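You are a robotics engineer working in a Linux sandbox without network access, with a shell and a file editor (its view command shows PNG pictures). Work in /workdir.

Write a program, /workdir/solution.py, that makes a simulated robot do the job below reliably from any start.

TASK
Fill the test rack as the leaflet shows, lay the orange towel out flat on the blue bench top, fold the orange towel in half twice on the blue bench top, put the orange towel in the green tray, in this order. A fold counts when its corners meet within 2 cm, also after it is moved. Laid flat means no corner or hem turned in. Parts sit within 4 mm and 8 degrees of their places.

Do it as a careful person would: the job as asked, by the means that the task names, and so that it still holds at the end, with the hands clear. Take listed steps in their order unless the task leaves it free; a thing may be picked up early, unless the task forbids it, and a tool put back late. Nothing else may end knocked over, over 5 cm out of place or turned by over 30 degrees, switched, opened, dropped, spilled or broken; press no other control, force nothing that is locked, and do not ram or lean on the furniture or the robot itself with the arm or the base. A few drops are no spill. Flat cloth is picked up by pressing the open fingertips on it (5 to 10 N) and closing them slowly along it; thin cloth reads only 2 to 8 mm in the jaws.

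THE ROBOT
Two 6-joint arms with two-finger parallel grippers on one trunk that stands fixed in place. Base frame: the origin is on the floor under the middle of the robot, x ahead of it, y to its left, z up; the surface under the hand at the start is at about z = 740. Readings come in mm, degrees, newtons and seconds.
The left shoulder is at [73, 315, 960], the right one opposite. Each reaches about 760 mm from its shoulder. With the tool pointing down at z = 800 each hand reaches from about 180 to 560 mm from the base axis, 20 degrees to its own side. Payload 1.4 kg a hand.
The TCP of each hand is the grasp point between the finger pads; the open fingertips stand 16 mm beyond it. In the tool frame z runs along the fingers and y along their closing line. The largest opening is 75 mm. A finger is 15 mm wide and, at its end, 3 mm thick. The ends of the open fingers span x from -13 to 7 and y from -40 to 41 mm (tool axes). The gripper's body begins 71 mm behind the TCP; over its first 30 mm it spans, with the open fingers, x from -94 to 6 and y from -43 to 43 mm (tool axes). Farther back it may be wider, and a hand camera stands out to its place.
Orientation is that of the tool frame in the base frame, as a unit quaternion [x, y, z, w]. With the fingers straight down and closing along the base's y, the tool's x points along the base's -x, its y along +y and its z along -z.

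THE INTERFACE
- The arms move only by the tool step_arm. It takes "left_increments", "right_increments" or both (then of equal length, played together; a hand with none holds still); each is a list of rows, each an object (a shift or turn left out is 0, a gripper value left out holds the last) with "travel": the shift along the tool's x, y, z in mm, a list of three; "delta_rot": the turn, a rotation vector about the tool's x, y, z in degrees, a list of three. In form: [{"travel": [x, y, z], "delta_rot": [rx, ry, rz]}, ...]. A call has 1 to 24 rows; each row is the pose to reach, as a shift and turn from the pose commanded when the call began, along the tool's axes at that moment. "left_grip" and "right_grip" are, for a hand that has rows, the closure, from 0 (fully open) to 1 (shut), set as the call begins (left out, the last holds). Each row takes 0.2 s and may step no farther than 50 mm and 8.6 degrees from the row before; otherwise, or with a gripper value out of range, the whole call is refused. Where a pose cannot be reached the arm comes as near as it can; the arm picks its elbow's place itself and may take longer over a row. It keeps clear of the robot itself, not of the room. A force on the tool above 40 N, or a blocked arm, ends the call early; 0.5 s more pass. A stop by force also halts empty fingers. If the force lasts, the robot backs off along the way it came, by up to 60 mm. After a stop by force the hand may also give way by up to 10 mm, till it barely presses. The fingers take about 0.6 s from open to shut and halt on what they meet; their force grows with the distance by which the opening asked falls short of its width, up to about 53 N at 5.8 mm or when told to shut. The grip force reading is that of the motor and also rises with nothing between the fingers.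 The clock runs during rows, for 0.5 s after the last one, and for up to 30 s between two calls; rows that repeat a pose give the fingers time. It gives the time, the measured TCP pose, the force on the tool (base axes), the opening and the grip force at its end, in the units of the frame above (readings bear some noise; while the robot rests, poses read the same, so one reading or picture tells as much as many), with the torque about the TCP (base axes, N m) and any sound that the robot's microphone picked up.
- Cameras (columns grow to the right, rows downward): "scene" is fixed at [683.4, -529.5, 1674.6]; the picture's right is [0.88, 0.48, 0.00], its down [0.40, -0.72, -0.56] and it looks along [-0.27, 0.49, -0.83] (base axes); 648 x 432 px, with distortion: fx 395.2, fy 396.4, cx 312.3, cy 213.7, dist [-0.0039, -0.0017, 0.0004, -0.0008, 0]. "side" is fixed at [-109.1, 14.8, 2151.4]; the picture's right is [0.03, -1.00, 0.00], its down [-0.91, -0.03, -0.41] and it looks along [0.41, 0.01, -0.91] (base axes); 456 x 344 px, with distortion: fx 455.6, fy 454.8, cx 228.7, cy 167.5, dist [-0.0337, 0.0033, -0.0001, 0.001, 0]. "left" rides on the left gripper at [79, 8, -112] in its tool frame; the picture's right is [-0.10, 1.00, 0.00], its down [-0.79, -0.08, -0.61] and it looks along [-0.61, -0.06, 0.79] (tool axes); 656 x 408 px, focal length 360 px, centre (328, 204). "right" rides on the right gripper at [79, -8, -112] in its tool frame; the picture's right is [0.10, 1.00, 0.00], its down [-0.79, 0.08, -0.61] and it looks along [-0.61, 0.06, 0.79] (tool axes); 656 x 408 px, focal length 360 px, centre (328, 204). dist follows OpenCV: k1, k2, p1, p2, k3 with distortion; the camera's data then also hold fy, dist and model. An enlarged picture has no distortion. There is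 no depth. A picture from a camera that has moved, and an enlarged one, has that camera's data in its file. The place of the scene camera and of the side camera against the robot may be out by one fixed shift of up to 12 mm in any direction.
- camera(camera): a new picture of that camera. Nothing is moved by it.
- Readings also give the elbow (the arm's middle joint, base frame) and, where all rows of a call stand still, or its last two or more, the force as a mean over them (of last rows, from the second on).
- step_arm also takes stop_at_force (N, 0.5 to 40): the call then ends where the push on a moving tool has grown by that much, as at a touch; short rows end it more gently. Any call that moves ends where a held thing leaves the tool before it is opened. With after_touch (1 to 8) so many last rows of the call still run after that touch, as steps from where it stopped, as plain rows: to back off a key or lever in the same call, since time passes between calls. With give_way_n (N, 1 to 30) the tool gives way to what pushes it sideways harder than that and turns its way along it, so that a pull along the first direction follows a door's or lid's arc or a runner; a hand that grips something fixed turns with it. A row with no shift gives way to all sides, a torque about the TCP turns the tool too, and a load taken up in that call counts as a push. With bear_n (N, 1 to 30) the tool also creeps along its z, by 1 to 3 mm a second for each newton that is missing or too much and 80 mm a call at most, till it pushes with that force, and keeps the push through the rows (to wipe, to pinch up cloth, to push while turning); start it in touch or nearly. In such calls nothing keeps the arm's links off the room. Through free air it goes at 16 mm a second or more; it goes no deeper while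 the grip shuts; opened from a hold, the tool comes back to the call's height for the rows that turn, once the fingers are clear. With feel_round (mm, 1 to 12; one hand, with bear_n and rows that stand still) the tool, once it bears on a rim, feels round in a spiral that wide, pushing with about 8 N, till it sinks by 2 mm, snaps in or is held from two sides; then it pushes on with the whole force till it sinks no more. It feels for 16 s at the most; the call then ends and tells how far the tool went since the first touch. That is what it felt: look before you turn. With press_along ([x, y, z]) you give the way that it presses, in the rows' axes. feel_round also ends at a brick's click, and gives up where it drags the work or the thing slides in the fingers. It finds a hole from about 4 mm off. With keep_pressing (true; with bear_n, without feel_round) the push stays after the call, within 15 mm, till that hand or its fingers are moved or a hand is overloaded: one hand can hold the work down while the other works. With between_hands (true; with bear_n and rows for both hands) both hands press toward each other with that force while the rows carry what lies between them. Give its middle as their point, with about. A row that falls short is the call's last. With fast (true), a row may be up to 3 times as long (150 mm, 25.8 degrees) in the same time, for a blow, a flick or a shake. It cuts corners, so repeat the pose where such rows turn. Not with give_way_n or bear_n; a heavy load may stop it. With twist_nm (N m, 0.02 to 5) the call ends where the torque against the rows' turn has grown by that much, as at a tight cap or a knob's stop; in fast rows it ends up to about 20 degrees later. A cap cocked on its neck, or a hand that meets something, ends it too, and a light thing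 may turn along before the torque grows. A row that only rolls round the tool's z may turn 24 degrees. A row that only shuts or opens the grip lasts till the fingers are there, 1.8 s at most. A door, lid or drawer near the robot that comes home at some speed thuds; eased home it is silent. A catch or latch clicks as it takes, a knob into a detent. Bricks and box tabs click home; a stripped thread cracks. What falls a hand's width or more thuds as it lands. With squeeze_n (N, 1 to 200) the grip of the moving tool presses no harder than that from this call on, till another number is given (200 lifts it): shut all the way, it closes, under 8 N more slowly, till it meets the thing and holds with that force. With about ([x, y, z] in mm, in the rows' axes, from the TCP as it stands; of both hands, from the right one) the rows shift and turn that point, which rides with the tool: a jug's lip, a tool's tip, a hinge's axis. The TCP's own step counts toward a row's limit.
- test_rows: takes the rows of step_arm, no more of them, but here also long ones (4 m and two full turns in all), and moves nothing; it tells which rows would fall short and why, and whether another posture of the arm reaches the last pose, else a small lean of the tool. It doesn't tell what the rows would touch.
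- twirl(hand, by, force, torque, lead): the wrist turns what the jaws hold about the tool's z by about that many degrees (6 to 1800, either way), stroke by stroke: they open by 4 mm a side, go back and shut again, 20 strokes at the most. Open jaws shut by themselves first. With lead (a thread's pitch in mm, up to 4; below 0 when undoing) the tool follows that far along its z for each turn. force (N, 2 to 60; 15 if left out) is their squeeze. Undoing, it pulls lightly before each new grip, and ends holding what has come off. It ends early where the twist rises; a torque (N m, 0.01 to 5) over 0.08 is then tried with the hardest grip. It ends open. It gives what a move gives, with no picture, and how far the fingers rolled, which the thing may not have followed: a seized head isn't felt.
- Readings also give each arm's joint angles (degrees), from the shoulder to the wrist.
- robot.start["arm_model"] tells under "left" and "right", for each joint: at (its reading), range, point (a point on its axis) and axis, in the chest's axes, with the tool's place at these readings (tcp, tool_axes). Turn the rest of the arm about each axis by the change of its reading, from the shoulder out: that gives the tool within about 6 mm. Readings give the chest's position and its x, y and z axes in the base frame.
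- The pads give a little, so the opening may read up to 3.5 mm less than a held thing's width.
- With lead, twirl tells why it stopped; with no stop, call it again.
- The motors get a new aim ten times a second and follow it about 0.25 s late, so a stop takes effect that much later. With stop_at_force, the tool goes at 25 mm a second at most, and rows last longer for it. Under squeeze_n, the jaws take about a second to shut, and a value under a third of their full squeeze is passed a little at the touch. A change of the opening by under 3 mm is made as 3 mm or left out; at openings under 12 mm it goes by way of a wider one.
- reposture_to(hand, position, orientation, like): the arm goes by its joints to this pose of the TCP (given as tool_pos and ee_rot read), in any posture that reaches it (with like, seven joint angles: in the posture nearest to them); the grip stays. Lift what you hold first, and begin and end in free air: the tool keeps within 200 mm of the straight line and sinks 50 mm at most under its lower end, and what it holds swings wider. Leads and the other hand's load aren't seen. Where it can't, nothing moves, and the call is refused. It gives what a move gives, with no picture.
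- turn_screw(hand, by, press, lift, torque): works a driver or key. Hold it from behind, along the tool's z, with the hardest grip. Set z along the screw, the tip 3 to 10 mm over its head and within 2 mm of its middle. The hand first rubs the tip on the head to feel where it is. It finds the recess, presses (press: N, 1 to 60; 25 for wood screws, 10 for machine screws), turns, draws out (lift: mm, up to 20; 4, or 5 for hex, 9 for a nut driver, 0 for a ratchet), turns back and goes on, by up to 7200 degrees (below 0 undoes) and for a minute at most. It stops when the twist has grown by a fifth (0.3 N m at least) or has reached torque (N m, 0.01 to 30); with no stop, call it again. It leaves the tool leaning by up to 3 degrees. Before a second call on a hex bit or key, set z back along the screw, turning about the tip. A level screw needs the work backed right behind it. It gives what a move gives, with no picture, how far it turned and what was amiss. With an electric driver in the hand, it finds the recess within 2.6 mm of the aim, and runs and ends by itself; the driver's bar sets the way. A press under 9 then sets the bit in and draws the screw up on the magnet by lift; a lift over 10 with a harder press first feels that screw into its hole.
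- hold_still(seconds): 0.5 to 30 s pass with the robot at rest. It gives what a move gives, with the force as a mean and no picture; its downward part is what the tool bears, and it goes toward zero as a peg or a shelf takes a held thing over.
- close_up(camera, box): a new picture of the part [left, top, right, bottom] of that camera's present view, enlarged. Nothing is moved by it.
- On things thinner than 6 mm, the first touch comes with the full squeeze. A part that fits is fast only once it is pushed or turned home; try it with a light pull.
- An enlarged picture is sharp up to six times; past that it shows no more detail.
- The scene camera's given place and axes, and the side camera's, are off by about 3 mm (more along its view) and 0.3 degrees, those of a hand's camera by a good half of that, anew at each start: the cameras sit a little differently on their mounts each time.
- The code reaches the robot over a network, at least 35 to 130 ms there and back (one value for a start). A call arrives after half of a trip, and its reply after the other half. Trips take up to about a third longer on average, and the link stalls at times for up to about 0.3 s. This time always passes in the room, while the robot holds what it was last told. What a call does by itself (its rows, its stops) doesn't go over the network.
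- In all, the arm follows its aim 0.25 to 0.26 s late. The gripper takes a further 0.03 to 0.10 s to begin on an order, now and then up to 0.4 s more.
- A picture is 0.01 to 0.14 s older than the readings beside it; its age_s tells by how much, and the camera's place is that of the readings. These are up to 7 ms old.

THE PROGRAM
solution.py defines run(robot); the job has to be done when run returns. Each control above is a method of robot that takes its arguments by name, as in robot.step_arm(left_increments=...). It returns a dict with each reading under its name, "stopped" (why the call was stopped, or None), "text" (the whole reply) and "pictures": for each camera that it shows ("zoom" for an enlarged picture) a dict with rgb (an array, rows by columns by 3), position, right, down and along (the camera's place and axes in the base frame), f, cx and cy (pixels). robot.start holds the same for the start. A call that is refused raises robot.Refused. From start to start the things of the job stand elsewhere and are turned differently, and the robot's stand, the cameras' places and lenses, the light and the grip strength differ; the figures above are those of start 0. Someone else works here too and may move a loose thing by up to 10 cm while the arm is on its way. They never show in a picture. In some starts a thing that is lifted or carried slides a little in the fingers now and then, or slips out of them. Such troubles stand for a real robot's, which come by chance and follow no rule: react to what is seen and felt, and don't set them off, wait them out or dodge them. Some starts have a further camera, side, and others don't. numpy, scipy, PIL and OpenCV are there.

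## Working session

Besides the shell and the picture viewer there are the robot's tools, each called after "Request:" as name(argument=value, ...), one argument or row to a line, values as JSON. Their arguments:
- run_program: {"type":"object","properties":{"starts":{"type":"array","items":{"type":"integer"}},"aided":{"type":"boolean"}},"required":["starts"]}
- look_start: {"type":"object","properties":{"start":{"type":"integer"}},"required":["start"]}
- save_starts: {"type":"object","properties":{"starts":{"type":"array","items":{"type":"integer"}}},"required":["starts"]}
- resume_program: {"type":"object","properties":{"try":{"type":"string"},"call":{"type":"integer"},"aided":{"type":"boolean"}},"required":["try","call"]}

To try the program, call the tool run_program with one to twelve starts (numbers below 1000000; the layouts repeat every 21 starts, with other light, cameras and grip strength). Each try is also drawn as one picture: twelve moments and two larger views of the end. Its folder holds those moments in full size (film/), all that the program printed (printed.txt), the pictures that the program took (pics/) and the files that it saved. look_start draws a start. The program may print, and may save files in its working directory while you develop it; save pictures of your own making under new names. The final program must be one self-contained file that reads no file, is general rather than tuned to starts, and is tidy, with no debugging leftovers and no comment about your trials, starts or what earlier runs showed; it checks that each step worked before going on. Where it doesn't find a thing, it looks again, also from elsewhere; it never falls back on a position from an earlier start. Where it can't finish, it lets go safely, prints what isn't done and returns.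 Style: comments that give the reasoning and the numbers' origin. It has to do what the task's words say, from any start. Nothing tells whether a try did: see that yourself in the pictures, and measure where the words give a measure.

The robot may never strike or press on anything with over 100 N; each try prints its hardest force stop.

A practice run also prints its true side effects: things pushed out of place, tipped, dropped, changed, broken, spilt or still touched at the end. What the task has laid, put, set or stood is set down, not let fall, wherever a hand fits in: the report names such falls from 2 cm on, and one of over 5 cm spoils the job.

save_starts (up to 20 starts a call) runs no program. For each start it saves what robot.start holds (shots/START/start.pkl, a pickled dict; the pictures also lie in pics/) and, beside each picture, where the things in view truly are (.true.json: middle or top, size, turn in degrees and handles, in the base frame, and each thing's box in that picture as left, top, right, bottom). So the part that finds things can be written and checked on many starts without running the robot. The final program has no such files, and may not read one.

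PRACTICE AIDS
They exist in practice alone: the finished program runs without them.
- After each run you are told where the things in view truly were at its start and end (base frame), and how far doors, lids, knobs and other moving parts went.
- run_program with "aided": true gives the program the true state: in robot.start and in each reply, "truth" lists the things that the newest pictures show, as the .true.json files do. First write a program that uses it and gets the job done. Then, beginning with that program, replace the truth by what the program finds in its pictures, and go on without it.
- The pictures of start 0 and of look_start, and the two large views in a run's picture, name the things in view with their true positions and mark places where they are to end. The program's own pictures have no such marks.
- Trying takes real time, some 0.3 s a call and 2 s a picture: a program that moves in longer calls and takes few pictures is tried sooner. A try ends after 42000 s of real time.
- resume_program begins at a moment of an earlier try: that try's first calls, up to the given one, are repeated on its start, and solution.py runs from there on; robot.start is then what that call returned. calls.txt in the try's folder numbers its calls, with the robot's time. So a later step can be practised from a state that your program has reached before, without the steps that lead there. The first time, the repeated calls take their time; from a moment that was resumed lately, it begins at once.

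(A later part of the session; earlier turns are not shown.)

View /workdir/v/p.png

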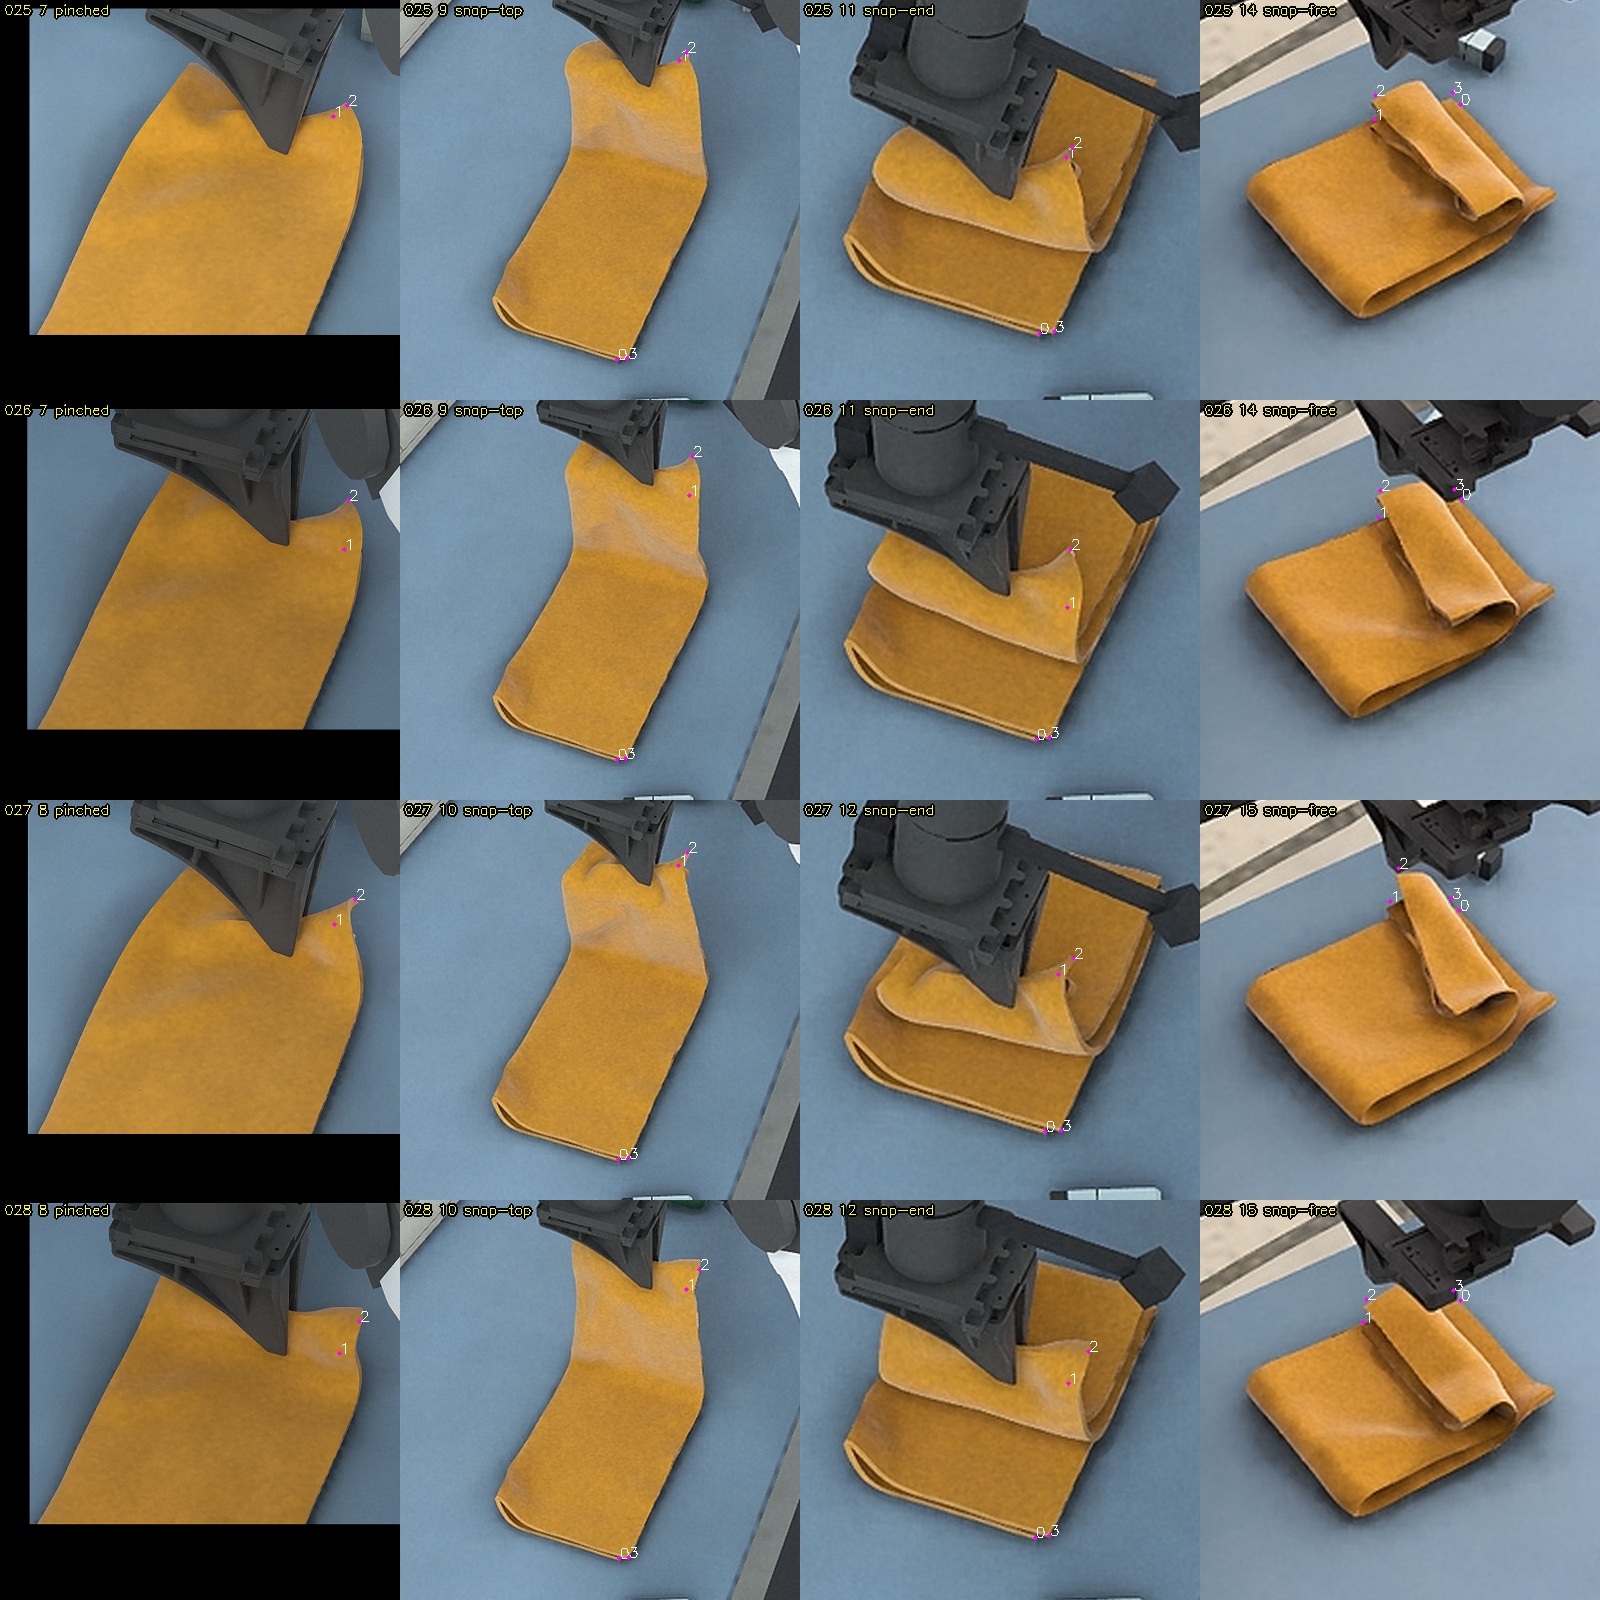

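```bash
cd /workdir; ls; wc -l src/*.py exp/*.py
```

```text
__pycache__
build.sh
exp
pics
runs
shots
solution.py
src
src_016
start0
tools
v
   171 src/00_head.py
   257 src/10_vision.py
   284 src/20_motion.py
    66 src/30_calibrate.py
   149 src/40_items.py
   355 src/50_bench.py
   280 src/60_rack.py
   386 src/70_cloth.py
   188 src/80_towel.py
   112 src/85_fold.py
     6 src/90_run.py
    75 exp/base.py
    85 exp/dev.py
    41 exp/e1.py
    21 exp/e2.py
    54 exp/e3.py
    17 exp/e4.py
    47 exp/lab.py
    58 exp/rackfit.py
    11 exp/t1.py
   100 exp/t2.py
   111 exp/t3.py
    71 exp/t4.py
    48 exp/t5.py
    46 exp/tw.py
    10 exp/x1.py
    16 exp/x2.py
    10 exp/x3.py
    11 exp/x4.py
  3086 total
```

```bash
cd /workdir; cat src/70_cloth.py
```

```text
# ---------------------------------------------------------- seeing the towel

TOWEL = np.array([275.0, 395.0])    # its sides and its thickness, measured in pictures
LAYER = 5.0
FINE = 2.0
PLAN = grid((120, 960), (-640, 860), FINE)


def fine_cell_of(points):
    index = np.rint((points - PLAN[0, 0]) / FINE).astype(int)
    return tuple(np.clip(index, 0, np.array(PLAN.shape[:2]) - 1).T)


def rectangle_round(cells):
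    """The pose of the smallest rectangle round some cells, with y along the
    longer side and pointing left, and the rectangle's sides."""
    middle, sides, yaw = cv2.minAreaRect(np.float32(cells))
    yaw = wrap(yaw + (90 if sides[0] > sides[1] else 0), 180)
    return (flat(middle), rot_z(yaw)), np.sort(sides) + FINE / 2


def box_corners(pose, sides):
    """Near left, far left, far right and near right."""
    return placed(pose, flat(sides / 2 * [(-1, 1), (1, 1), (1, -1), (-1, -1)], 0))[:, :2]


class Outline:
    """The towel as seen from above: what a picture shows orange and none
    shows bare, on a map at the height z."""

    def __init__(self, bench, z=BENCH_Z + LAYER / 2):
        self.bench, self.z = bench, z
        self.orange, self.bare, self.lines = np.zeros((3,) + PLAN.shape[:2], bool)
        self.on_top = ndimage.binary_erosion(bench.top)[cell_of(PLAN)]
        self.cells = self.border = np.zeros((0, 2))
        self.sure = np.zeros(0, bool)   # which points of the border have bare ground beside them

    def add(self, picture, in_the_open=False):
        """Take in a picture.  `in_the_open` says that nothing stands between
        its camera and the towel, so that shadows count as bare too."""
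        note("outline")  # DEV
        points = flat(PLAN, self.z)
        pixels, seen = picture.project(points), picture.sees(points)
        orange = seen & (sample(picture.colours["orange"], pixels) > 0.5)
        self.orange |= orange
        # A hem that lies on the cloth is 8 to 15 % darker than its surroundings, the weave 3 % at most.
        light = cv2.GaussianBlur(np.log(sample(picture.smooth[..., 0], pixels) + 4), (0, 0), 0.8)
        darker = cv2.morphologyEx(light, cv2.MORPH_BLACKHAT, cv2.getStructuringElement(cv2.MORPH_ELLIPSE, (9, 9)))
        self.lines |= (darker > 0.06) & ndimage.binary_erosion(ndimage.binary_closing(orange, iterations=2), iterations=3)
        bare = ~orange if in_the_open else sample(picture.colours["bench"] + picture.colours["green"], pixels) > 0.5
        self.bare |= seen & bare
        mask = ndimage.binary_closing(self.orange & ~self.bare & self.on_top, iterations=2)
        mask = ndimage.binary_fill_holes(largest_patch(ndimage.binary_opening(mask)))
        if mask.sum() > 100:
            border = max(cv2.findContours(np.uint8(mask), cv2.RETR_EXTERNAL, cv2.CHAIN_APPROX_NONE)[0], key=len)
            border = tuple(border[:, 0, ::-1].T)
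            self.cells, self.border = PLAN[mask], PLAN[border]
            disc = np.float32(norm(grid((-30, 31), (-30, 31), FINE)) <= 30)
            self.covered = cv2.filter2D(np.float32(mask), -1, disc / disc.sum())[border]
            self.sure = ndimage.binary_dilation((self.bare | ~self.on_top) & ~mask, iterations=6)[border]
        return self

    @property
    def share(self):
        """The share of the flat towel's area that it covers."""
        return len(self.cells) * FINE ** 2 / TOWEL.prod()

    def tips(self):
        """The points at which the outline comes to a tip, the sharpest first.
        At a true corner a quarter of the ground within 30 mm is covered."""
        covered = np.where(self.sure, self.covered, 1)
        return [self.border[k] for k in np.argsort(covered) if covered[k] < 0.4
                and k == np.where(norm(self.border - self.border[k]) < 25, covered, 1).argmin()]

    def tip(self, near):
        """The tip nearest a point, and the direction of its bisector into the towel."""
        tip = min(self.tips(), key=lambda tip: norm(tip - near), default=None)
        if tip is None or norm(tip - near) > 110:
            raise Trouble("the towel's corner is not where it was")
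        inward = unit(self.cells[norm(self.cells - tip) < 45].mean(0) - tip)
        close = self.border[norm(self.border - tip) < 10]
        return close[close @ inward < (close @ inward).min() + FINE].mean(0), inward

    def hem_share(self, start, end, slack):
        """On what share of the way from one point to another a hem shows.  It
        may be bowed, and pass the second point by `slack`."""
        edges = self.lines.copy()
        edges[fine_cell_of(self.border)] = True
        edges = ndimage.binary_dilation(edges, iterations=2)
        along, across = np.linspace(0.08, 0.8, 50)[:, None], unit(end - start)[::-1] * [1, -1]
        return max(edges[fine_cell_of(start + along * (end - start + miss * across)
                                      + 4 * along * (1 - along) * bow * across)].mean()
                   for miss in np.arange(-slack, slack + 1, 5) for bow in range(-24, 25, 4))

    def rectangle(self):
        return rectangle_round(self.border)

    def corners(self):
        """Its near left, far left, far right and near right tip."""
        return np.array([self.tip(corner)[0] for corner in box_corners(*self.rectangle())])


def see_towel(bench, hands, z=BENCH_Z + LAYER / 2):
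    """The towel's outline, from the fixed cameras and from as many views of
    these hands as it takes to have seen all of it from near, with bare ground
    all round it, except where the other hand holds it."""
    rig, outline, close = bench.rig, Outline(bench, z), np.zeros(PLAN.shape[:2], bool)
    for camera in rig.fixed:
        outline.add(rig.look(camera))
    used = {hand: np.zeros(len(viewpoints(hand)[0])) for hand in hands}
    searched = flat(CELLS[::12, ::12][bench.top[::12, ::12]])
    for _ in range(5):
        if len(outline.border):
            wanted = ~outline.sure | ~close[fine_cell_of(outline.border)]
            for hand in set(SIDE) - set(hands):
                wanted &= norm(outline.border - rig.arms[hand].goal[0][:2]) > 150
            if wanted.mean() < 0.08:
                break
            points, weights = flat(outline.border[::8]), np.where(wanted[::8], 1, 0.1)
        else:
            points, weights = searched, np.ones(len(searched))
        scores = {hand: bench.views(hand, points, 560, 45) @ weights / (1 + used[hand]) / (
            1 + norm(viewpoints(hand)[0] - rig.arms[hand].goal[0]) / 2000) for hand in hands}
        for hand in sorted(hands, key=lambda hand: -scores[hand].max()):
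            best = bench.go_to_view(hand, scores[hand])
            if best is not None:
                used[hand] += norm(viewpoints(hand)[0] - viewpoints(hand)[0][best]) < 100
                picture = rig.look(hand)
                outline.add(picture)
                close |= picture.sees(flat(PLAN))
                break
    if not len(outline.border):
        raise Trouble("the towel is not to be seen")
    bench.towel[:] = False
    bench.towel[cell_of(outline.cells)] = True
    return outline


def look_over(bench, layers=1):
    """The outline of the towel that lies free; both hands end parked."""
    outline = see_towel(bench, list(SIDE), BENCH_Z + layers * LAYER / 2)
    for hand in SIDE:
        bench.park(hand)
    return outline


def see_tray(bench):
    """Measure where the tray stands.  What shows green both at the height of
    its foot and at that of its rim is its ground plan."""
    bench.park("left")
    around = box_corners(bench.tray[0], 2 * TRAY_HALF + 50)
    for points in (around, CELLS[::12, ::12][(bench.top & (CELLS[..., 1] < 100))[::12, ::12]]):
        for picture in bench.scan("right", flat(np.repeat(points, 3, axis=0)), 700, 40, 3):
            note("tray")  # DEV
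            green = np.all([sample(picture.colours["green"], picture.project(flat(PLAN, z))) > 0.5
                            for z in (BENCH_Z + 1, TRAY_TOP - 1)], axis=0) & picture.sees(flat(PLAN))
            green = largest_patch(ndimage.binary_opening(ndimage.binary_fill_holes(green), iterations=6))
            if green.any():
                pose, sides = rectangle_round(PLAN[green])
                say("tray", pose[0], heading(pose[1][:, 0]), sides)  # DEV
                if (abs(sides - 2 * TRAY_HALF) < 14).all():
                    bench.tray = pose, TRAY_HALF, 10
                    return pose
    raise Trouble("the tray is not to be seen")


# -------------------------------------------------------- handling the towel

PRESS = 7.5         # the middle of the brief's 5 to 10 N
FINGER_END = np.array([2.0, 0, 16])


def touching(spot, axes):
    """The pose at which the fingertips are at a spot."""
    return spot - axes @ FINGER_END, axes


def fingertips_of(pose):
    return placed(pose, FINGER_END)


def give(hand, pose, force):
    """How far the soft arm must be sent past a contact to press with a force.
    It yields 1 mm for each newton at 325 mm from its shoulder."""
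    return force * max(norm(pose[0][:2] - shoulder(hand)[:2]) / 325, 0.9) ** 2


def yaw_of(pose):
    return heading(np.cross(pose[1][:, 1], UP))


def leaning(bench, hand, pose):
    """The pose, leaned along the arm (or, failing that, also turned in line with it)
    by as little as brings it within reach and keeps the hand's body off the leaflet."""
    spot = fingertips_of(pose)
    out, gap = unit(flat(spot - shoulder(hand), 0)), min(12, bench.leaflet_distance(spot) - 15)
    for turned in np.linspace(0, wrap(heading(out) - yaw_of(pose)), 21):
        for lean in sorted(range(-30, 91, 2), key=abs):
            leaned = touching(spot, turn(lean * np.cross(out, UP)) @ rot_z(turned) @ pose[1])
            if (bench.rig.arms[hand].reaches(leaned, 1)
                    and bench.leaflet_distance(placed(leaned, hand_points(0))).min() > gap):
                return leaned
    raise Trouble(f"the {hand} hand can't reach {spot.round()}")


def carry(bench, *stations, step=40.0, **options):
    """Take one hand, or both in step, through stations: poses by hand."""
    last = {hand: bench.rig.arms[hand].goal for hand in stations[0]}
    paths = {hand: [pose] for hand, pose in last.items()}
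    for station in stations:
        count = max(len(line(last[hand], station[hand], step)) for hand in last)
        for hand, path in paths.items():
            path += [leaning(bench, hand, blend(last[hand], station[hand], (k + 1) / count)) for k in range(count)]
        last = station
    bench.rig.play({hand: eased(path)[1:] for hand, path in paths.items()}, **options)


def plan_touch(bench, hand, spot, yaw, opening):
    """The pose with both fingertips on a spot whose yaw is nearest the one
    wanted, and which leans least; None if there is none."""
    arm = bench.rig.arms[hand]
    choices = itertools.product(yaw + np.arange(-180, 180, 10), (0, 8, 16, 24, 32, 40, -10))
    out = heading(spot - shoulder(hand))
    for turned, lean in sorted(choices, key=lambda c: abs(wrap(c[0] - yaw)) + abs(c[1])
                               + 0.05 * abs(wrap(c[0] - out))):
        pose = touching(spot, tool_axes(turned, lean))
        ends = shifted(pose, -give(hand, pose, PRESS) * UP), look_from(pose)
        if all(arm.reaches(end, 2) for end in ends) and min(
                bench.room(hand, pose, opening), bench.room(hand, ends[1])) > 5:
            return pose
    return None


def look_from(pose):
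    """From here the camera sees 50 mm all round the spot, past the open fingers."""
    return shifted(pose, -100 * pose[1][:, 2])


def press(bench, poses, force, **options):
    """Bring the fingertips down on their spots.  Where they meet something
    much sooner or later than expected, the aim is set right."""
    rig, depths = bench.rig, {hand: give(hand, pose, force) for hand, pose in poses.items()}
    carry(bench, {hand: shifted(pose, 20 * UP) for hand, pose in poses.items()},
          {hand: shifted(pose, -depths[hand] * UP) for hand, pose in poses.items()}, step=15, free=False, **options)
    for _ in range(2):
        past = {hand: rig.arms[hand].pose[0][2] - rig.arms[hand].goal[0][2] for hand in poses}
        errors = {hand: past[hand] - np.clip(past[hand], depths[hand], 1.4 * depths[hand]) for hand in poses}
        say("  press", [(hand, round(float(past[hand]), 1), round(depths[hand]), rig.arms[hand].force) for hand in poses])  # DEV
        if all(abs(errors[hand]) < 0.25 * depths[hand] for hand in poses):
            break
        carry(bench, {hand: shifted(rig.arms[hand].goal, errors[hand] * UP) for hand in poses}, free=False)


def pinch(bench, poses, opening, force=PRESS):
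    """Press the fingertips on the towel and close them; returns the hands that caught it."""
    rig = bench.rig
    press(bench, poses, force, **{f"{hand}_grip": 1 - opening / MAX_OPENING for hand in poses})
    rig.grip(poses, 0, 6, squeeze_n=45)
    say("  closed", [(hand, rig.arms[hand].width, rig.reply[hand + "_gripper_force"]) for hand in poses])  # DEV
    missed = [hand for hand in poses if not holds_cloth(rig.arms[hand])]
    if missed:
        rig.grip(missed, opening)
    for _ in range(2):
        with contextlib.suppress(Trouble):      # the robot stops if the cloth slips out
            carry(bench, {hand: shifted(pose, 15 * UP) for hand, pose in poses.items()}, step=15, free=False)
            break
    return [hand for hand in poses if hand not in missed and holds_cloth(rig.arms[hand])]


def holds_cloth(arm):
    return 1.7 < arm.width < 30     # the brief: cloth reads 2 mm or more


def check_pinch(rig, hands):
    for hand in hands:
        if not holds_cloth(rig.arms[hand]):
            raise Trouble(f"the {hand} hand does not hold the towel")


def pinch_corner(bench, hand, outline, near, turned=0):
    """Pinch the towel's corner that lies near a point.  Closing across the
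    bisector folds the tip into the jaws, so that no flap hangs beside them."""
    rig, arm = bench.rig, bench.rig.arms[hand]
    for inset, opening in ((34, 56), (42, 56), (42, 72)):
        for looks in range(4):
            near, inward = outline.tip(near)
            pose = plan_touch(bench, hand, flat(near + inset * inward, BENCH_Z + LAYER), heading(inward) + turned, opening)
            if pose is None:
                raise Trouble(f"the {hand} hand can't get at the towel's corner")
            if looks and norm(look_from(pose)[0] - arm.goal[0]) < 40 and norm(turn_of(pose[1] @ arm.goal[1].T)) < 45:
                break
            bench.travel(hand, look_from(pose), MAX_OPENING)
            outline = Outline(bench).add(rig.look(hand), in_the_open=True)
        note("pinch", hand=hand, tip=near, inward=inward, pose=pose, opening=opening)  # DEV
        own = norm(np.array(tw()["own_corners"])[:, :2] - near)  # DEV
        caught = pinch(bench, {hand: pose}, opening)
        say("pinch", hand, "corner", own.argmin(), round(own.min()), "inset", inset, "open", opening, "in", round(heading(inward)), "yaw", round(yaw_of(pose)), "lean", round(np.degrees(np.arccos(min(1, -pose[1][2, 2])))), "w", arm.width, bool(caught))  # DEV
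        if caught:
            return
    raise Trouble(f"the {hand} hand does not catch the towel's corner")


def tighten(bench, longest):
    """Move the hands apart until the cloth between them holds them back;
    returns the gap between their fingertips."""
    arms = bench.rig.arms
    while True:
        sent, gap = (np.subtract(*(fingertips_of(getattr(arm, name)) for arm in arms.values())) for name in ("goal", "pose"))
        say("  tighten", round(norm(sent)), round(norm(gap)))  # DEV
        if norm(sent) - norm(gap) > 14 or norm(gap) > longest:
            return norm(gap)
        carry(bench, {hand: shifted(arm.goal, 12 * SIDE[hand] * unit(sent)) for hand, arm in arms.items()}, free=False)
        check_pinch(bench.rig, SIDE)


def behind(pose, way, back, height):
    """The pose moved back against the way, with its fingertips at a height."""
    return touching(flat(fingertips_of(pose) - back * way, BENCH_Z + height), pose[1])


def hang(bench, ends, way, length, run, step=40.0):
    """Lift the towel, which reaches `length` below the hands, clear of the
    bench, at the place from where it will be drawn along `way` to the `ends`."""
    start = {hand: behind(pose, way, run, length + 30) for hand, pose in ends.items()}
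    risen = {hand: blend(bench.rig.arms[hand].goal, pose, 0.3) for hand, pose in start.items()}
    carry(bench, {hand: behind(pose, way, 0, length) for hand, pose in risen.items()}, start, step=step, free=False)
    check_pinch(bench.rig, ends)


def tilted(pose, way, angle):
    """The pose with the hand tipped towards the way, about its fingertips."""
    return touching(fingertips_of(pose), turn(angle * np.cross(UP, way)) @ pose[1])


def draw_out(bench, ends, way, length, run, tilt=0.0):
    """Lower the hanging towel and draw it along `way`, so that it trails behind
    the hands.  They sink slowly at first: slack would let the hem turn under.
    Meanwhile they tip over by `tilt`."""
    def station(pose, part):
        low = fingertips_of(pose)[2] - BENCH_Z
        pose = behind(pose, way, (run - 30) * (1 - part), length - (length - low) * part * (0.35 + 0.65 * part))
        return tilted(pose, way, tilt * min(1.25 * part, 1))

    snap("hang")  # DEV
    parts = np.linspace(0, 1, int(np.hypot(run, length) / 22))
    carry(bench, *({hand: station(pose, part) for hand, pose in ends.items()} for part in parts), step=30, free=False)
    check_pinch(bench.rig, ends)
    snap("laid")  # DEV


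def let_go(bench, hands, opening=MAX_OPENING):
    """Open the jaws and draw the fingers back along themselves."""
    rig = bench.rig
    rig.grip(hands, opening, 2, squeeze_n=200)
    back = {hand: shifted(rig.arms[hand].goal, -45 * rig.arms[hand].goal[1][:, 2]) for hand in hands}
    carry(bench, back, {hand: shifted(pose, 50 * UP) for hand, pose in back.items()}, step=25, free=False)


def put_down(bench, place):
    """After trouble: lay down what the hands still hold, about the work place,
    and park them.  Returns the spots at which they were."""
    rig = bench.rig
    for hand, arm in rig.arms.items():
        if arm.astray:
            with contextlib.suppress(Trouble):
                rig.jump(hand, shifted(arm.pose, 10 * UP))
    ends = {}
    for hand, arm in rig.arms.items():
        spot = fingertips_of(arm.goal)
        if holds_cloth(arm) and spot[2] > BENCH_Z + 60:
            ends[hand] = held_at(np.clip(spot, place - [60, 170, 0], place + [80, 250, 0]), 30, yaw_of(arm.goal))
    if ends:
        with contextlib.suppress(Trouble):
            carry(bench, {hand: (at_height(pose[0], rig.arms[hand].goal[0][2]), pose[1]) for hand, pose in ends.items()},
                  ends, step=30, free=False)
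    spots = [fingertips_of(arm.goal) for arm in rig.arms.values()]
    for hand, arm in rig.arms.items():
        with contextlib.suppress(Trouble):
            rig.grip([hand], MAX_OPENING, 2, squeeze_n=200)
            carry(bench, {hand: (at_height(arm.goal[0], max(arm.goal[0][2], BENCH_Z + 130)), arm.goal[1])}, free=False)
    for hand in SIDE:
        with contextlib.suppress(Trouble):
            bench.travel(hand, PARKED[hand])
    return spots
```

```bash
cd /workdir; cat src/85_fold.py; cat exp/lab.py; cat exp/x3.py; cat exp/x4.py
```

```text
# ------------------------------------------------------------------ folding

def pose_at(spot, yaw, tilt=0.0, lean=0.0):
    """The pose with the fingertips at a spot; a tilt takes the hand to its right."""
    return touching(spot, rot_z(yaw) @ rot_x(tilt) @ tool_axes(0, lean))


def steady_poses(bench, hand, *stations):
    """Poses for the spot of a pinch and the stations after it, all with the same
    least lean that reaches them: a change of lean on the way would twist the towel."""
    arm = bench.rig.arms[hand]
    for lean in range(0, 45, 2):
        poses = [pose_at(*station, lean=lean) for station in stations]
        needed = poses + [shifted(poses[0], -give(hand, poses[0], PRESS) * UP), look_from(poses[0])]
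        if all(arm.reaches(pose, 1.5) for pose in needed):
            return poses
    raise Trouble(f"the {hand} hand can't reach the towel where it lies")


def look_at_spot(bench, hand, pose, z, back=100):
    """The towel's outline as a hand sees it from just before a pinch.  What
    is left of the hand's errors is then the same in the look and the pinch."""
    bench.travel(hand, shifted(pose, -back * pose[1][:, 2]), MAX_OPENING)
    return Outline(bench, z).add(bench.rig.look(hand), in_the_open=True)


def hem_spot(outline, first, second, inset, shift):
    """The spot inside the middle of a hem, which may be bowed, and the direction
    into the towel.  The hem's corners are near two points, given clockwise."""
    first, second = outline.tip(first)[0], outline.tip(second)[0]
    along, middle = unit(second - first), (first + second) / 2 + shift[:2]
    inward = along[::-1] * [1, -1]
    hem = outline.border[norm(outline.border - middle) < 60]
    if not len(hem):
        raise Trouble("the towel's hem is not straight")
    hem = hem[abs((hem - middle) @ along).argmin()]
    say("hem", first, second, "bow", round((hem - middle) @ inward), "true", np.int32(tw()["own_corners"]).tolist())  # DEV
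    return middle + ((hem - middle) @ inward + inset) * inward, inward


def fold_lengthwise(bench, place, outline, shift):
    """Lift the flat towel by the middles of its short hems and lay it down
    with the fold ahead.  Its own weight then brings the corners together."""
    poses, ends = {}, {}
    for (hand, side), corners in zip(SIDE.items(), outline.corners().reshape(2, 2, 2)):
        view = outline
        for looks in range(2):
            spot, inward = hem_spot(view, *corners, 22, shift * X)
            poses[hand], ends[hand] = steady_poses(
                bench, hand, (flat(spot, BENCH_Z + LAYER), heading(inward)),
                (flat([place[0] + 20, spot[1] + 2 * side], BENCH_Z + 20), -90 * side))
            if not looks:
                view = look_at_spot(bench, hand, poses[hand], BENCH_Z + LAYER / 2)
    if len(pinch(bench, poses, 56)) < 2:
        raise Trouble("the hands do not catch the towel's hems")
    after_pinch(bench, poses)  # DEV
    hang(bench, ends, X, 135, 190, step=20)
    draw_out(bench, ends, X, 135, 190)
    let_go(bench, list(SIDE), 56)


def packet_place(bench, x, yaw, tilt):
    """Where the second fold is to lie: as far right as the tilted left hand has room."""
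    for ahead, y in itertools.product(range(0, 100, 10), range(60, 240, 10)):
        pose = pose_at(np.array([x + ahead, y, BENCH_Z + 30]), yaw, tilt)
        if all(bench.rig.arms["left"].reaches(end, 3) and bench.room("left", end, 45) > 10
               for end in (pose, shifted(pose, -45 * pose[1][:, 2]))):
            return fingertips_of(pose)
    raise Trouble("there is no room for the second fold")


def fold_across(bench, place, outline, shift, inset, opening, force, tilt):
    """Lift the strip by its middle and lay it down with the fold to the right."""
    corners, yaw = outline.corners()[[3, 0]], -35
    end, way = packet_place(bench, place[0] - 120 + inset, yaw, tilt), -rot_z(yaw)[:, 1]
    for looks in range(2):
        spot, inward = hem_spot(outline, *corners, inset, shift * Y)
        pose, last = steady_poses(bench, "left", (flat(spot, BENCH_Z + 2 * LAYER), heading(inward)), (end, yaw, tilt))
        if not looks:
            outline = look_at_spot(bench, "left", pose, BENCH_Z + LAYER, 170)
    if not pinch(bench, {"left": pose}, opening, force):
        raise Trouble("the left hand does not catch the folded towel")
    after_pinch(bench, ["left"])  # DEV
    ends = {"left": tilted(last, way, -tilt)}
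    hang(bench, ends, way, 210, 280, step=25)
    draw_out(bench, ends, way, 210, 280, tilt)
    let_go(bench, ["left"], 40)


def move_packet(bench, outline, tray, tilt, last_tilt, opening):
    """Take the packet by its second fold, with one finger on the bench beyond it
    so that all layers are caught, and lay it down in the tray."""
    end, way = placed(tray, np.array([0, -87, 34])), -tray[1][:, 1]
    for looks in range(2):
        box, sides = outline.rectangle()
        local = placed(inverse(box), flat(outline.border))
        fold = local[abs(local[:, 0]) < 12, 1].min()
        spot = placed(box, [0, fold - 8, 0] + opening / 2 * rot_x(tilt)[:, 1])
        pose, last = steady_poses(bench, "right", (spot, heading(box[1][:, 0]), tilt), (end, heading(tray[1][:, 0]), last_tilt))
        if not looks:
            outline = look_at_spot(bench, "right", pose, BENCH_Z + 2 * LAYER, 150)
    say("packet", box[0], sides, "spot", spot)  # DEV
    if not pinch(bench, {"right": pose}, opening):
        raise Trouble("the right hand does not catch the folded towel")
    after_pinch(bench, ["right"])  # DEV
    back = -box[1][:, 1]
    carry(bench, {"right": behind(pose, back, 60, 130)}, {"right": behind(pose, back, 110, 230)}, step=25, free=False)
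    carry(bench, {"right": behind(last, way, 270, 225)}, step=25, free=False)
    draw_out(bench, {"right": last}, way, 195, 270)
    let_go(bench, ["right"], 45)



def corners(): return np.array(tw()['own_corners'])
def tips_of(hand): return fingertips_of(DEV['rig'].arms[hand].pose)
def m(tag, hand, way, order, pic=True):
    "corners bottom to top: along the trailing direction, across, height; from the fingertips"
    rig = DEV['rig']; c = DEV.get('mid', np.array([400, 130, 830.]))
    rig.look(list(rig.fixed)[DEV.get('cam', 0)], c + np.array([(x, y, z) for x in (-130, 130) for y in (-200, 200) for z in (-90, 130)])); note('snap-' + tag)
    c = corners()[list(order)]; t = tips_of(hand) if hand else c[2]; d = c - t
    q = np.c_[-d @ way, d @ np.cross(UP, way), c[:, 2] - 740]
    e = [round(norm((c[a] - c[b])[:2])) for a, b in ((0, 1), (1, 2), (2, 3), (3, 0), (0, 2), (1, 3))]
    say(f'{tag:8s}', 'u', np.int32(q[:, 0]), 'v', np.int32(q[:, 1]), 'z', np.int32(q[:, 2]), 'd', e, 'w', hand and rig.arms[hand].width, 'tip', np.int32(t), 'open', tw()['lies_open'], 'wall', int(time.time() - DEV['t0']))
def go(bench, hand, *poses, step=30, **k): carry(bench, *({hand: p} for p in poses), step=step, free=False, **k)
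def lay(bench, hand, end, way, order, pre, last, length=205, run=250, marks=(), tag=''):
    "end: upright pose at the end"
    low = fingertips_of(end)[2] - BENCH_Z
    def station(part): return tilted(behind(end, way, run * (1 - part), length - (length - low) * part * (0.35 + 0.65 * part)), way, pre + (last - pre) * part)
    go(bench, hand, tilted(behind(end, way, run + 20, length + 30), way, pre)); m('hang' + tag, hand, way, order)
    parts = np.linspace(0, 1, 15); k = 0
    for mark in list(marks) + [1]:
        n = (parts <= mark + 1e-6).sum(); go(bench, hand, *map(station, parts[k:n])); k = n; m(f'lay{mark}' + tag, hand, way, order)
def lift(bench, hand, end, way, length=205):
    go(bench, hand, behind(end, way, 60, 130), behind(end, way, 170, length + 35))
def begin(robot, path):
    bench = restore(robot, '/workdir/runs/' + path); DEV['base'] = int(path.split('cp')[1][:-4]); snap('begin'); return bench, DEV['cp'].get('o')
def arc(bench, h, pose, end, way, tilt, top, lo, hi):
    def station(part):
        p = blend(pose, end, (1 - np.cos(np.pi * part)) / 2); return tilted(shifted(p, top * np.sin(np.pi * part) * UP), way, tilt * max(0, 2 * part - 1))
    go(bench, h, *map(station, np.linspace(lo, hi, 10)[1:]))
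def transfer(bench, order, tilt=20, last=20, opening=60, side=-20, force=7.5, beyond=8):
    h = 'right'; DEV['mid'] = np.array([430, -50, 830.]); o = Outline(bench, BENCH_Z + 10).add(bench.rig.look(list(bench.rig.fixed)[0]))
    tray = bench.tray[0]; end, way = placed(tray, np.array([side, -87, 34])), -tray[1][:, 1]
    o = see_towel(bench, ['right'], BENCH_Z + 10)
    box, sides = o.rectangle(); local = placed(inverse(box), flat(o.border)); fold = local[abs(local[:, 0] - side) < 12, 1].min()
    spot = placed(box, [side, fold - beyond, 0] + opening / 2 * rot_x(tilt)[:, 1]); say('packet', box[0], round(heading(box[1][:, 0])), sides, 'spot', spot)
    pose, final = steady_poses(bench, h, (spot, heading(box[1][:, 0]), tilt), (end, heading(tray[1][:, 0]), last))
    bench.travel(h, look_from(pose), 75); pinch(bench, {h: pose}, opening, force); m('took', h, way, order); bench.rig.look(h); note('pinched')
    back = -box[1][:, 1]
    go(bench, h, behind(pose, back, 60, 130), behind(pose, back, 110, 230), behind(final, way, 270, 225), step=25); m('hang', h, way, order)
    DEV['mid'] = tray[0] + [0, 0, 60]
    parts = np.linspace(0, 1, 15)
    go(bench, h, *(behind(final, way, 240 * (1 - p), 195 - (195 - 34) * p * (0.35 + 0.65 * p)) for p in parts)); m('laid', h, way, order)
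    let_go(bench, [h], 45); bench.park(h); m('tray', None, way, order)
def variant(first, *choices):
    import glob
    n = max(int(os.path.basename(d)[:3]) for d in glob.glob('/workdir/runs/0*') if os.path.exists(d + '/film.png')) + 1
    v = choices[min(max(n - first, 0), len(choices) - 1)]; say('VARIANT', n, *v); return v
import os
def main(robot):
    bench, o = begin(robot, '017_start115/cp175.pkl'); h = 'left'; order = (0, 3, 2, 1); c = corners()
    a, b = (c[1] + c[2]) / 2, (c[0] + c[3]) / 2
    pose, end = steady_poses(bench, h, (flat(a + [45, 34, 0], BENCH_Z + 2 * LAYER), 0), (flat(b + [45, -90, 0], BENCH_Z + 40), 0))
    bench.travel(h, look_from(pose), 75); pinch(bench, {h: pose}, 56, 9)
    arc(bench, h, pose, end, Y, 55, 120, 0, 0.5); bench.rig.look(h); note('top'); m('top', h, -Y, order)
    c = corners(); end = touching(flat((c[0] + c[3]) / 2 + [42, -77, 0], BENCH_Z + 40), end[1])
    arc(bench, h, pose, end, Y, 55, 120, 0.5, 1); m('end', h, -Y, order)
    let_go(bench, [h], 40); bench.park(h); m('free', None, -Y, order); keep('fold2')
    transfer(bench, order)
def main(robot):
    bench, o = begin(robot, '017_start115/cp175.pkl'); h = 'left'; order = (0, 3, 2, 1); c = corners()
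    tilt0, opening, inset, tilt, wide, high = variant(25, (8, 72, 24, 0, 75, 45), (0, 56, 34, 0, 75, 45), (4, 56, 24, 0, 75, 45), (0, 72, 38, 0, 75, 45))
    a, b = (c[1] + c[2]) / 2, (c[0] + c[3]) / 2; short = inset + opening / 2 + 2
    pose, end = steady_poses(bench, h, (flat(a + [45, inset, 0], BENCH_Z + 10 - tilt0 / 2), 0, tilt0), (flat(b + [45, -short - 14, 0], BENCH_Z + high), 0))
    bench.travel(h, shifted(pose, 60 * UP), 75); pinch(bench, {h: pose}, opening, 9)
    bench.rig.look('scene', fingertips_of(pose) + np.array([[-80, -60, -10], [80, 90, 50], [-80, 90, 0], [80, -60, 0]])); note('pinched')
    arc(bench, h, pose, end, Y, tilt, 120, 0, 0.5); m('top', h, -Y, order)
    c = corners(); end = touching(flat((c[0] + c[3]) / 2 + [44, -short, 0], BENCH_Z + high), end[1])
    arc(bench, h, pose, end, Y, tilt, 120, 0.5, 1); m('end', h, -Y, order)
    let_go(bench, [h], wide); DEV['cam'] = 1; m('free', None, -Y, order); keep('fold2')
```

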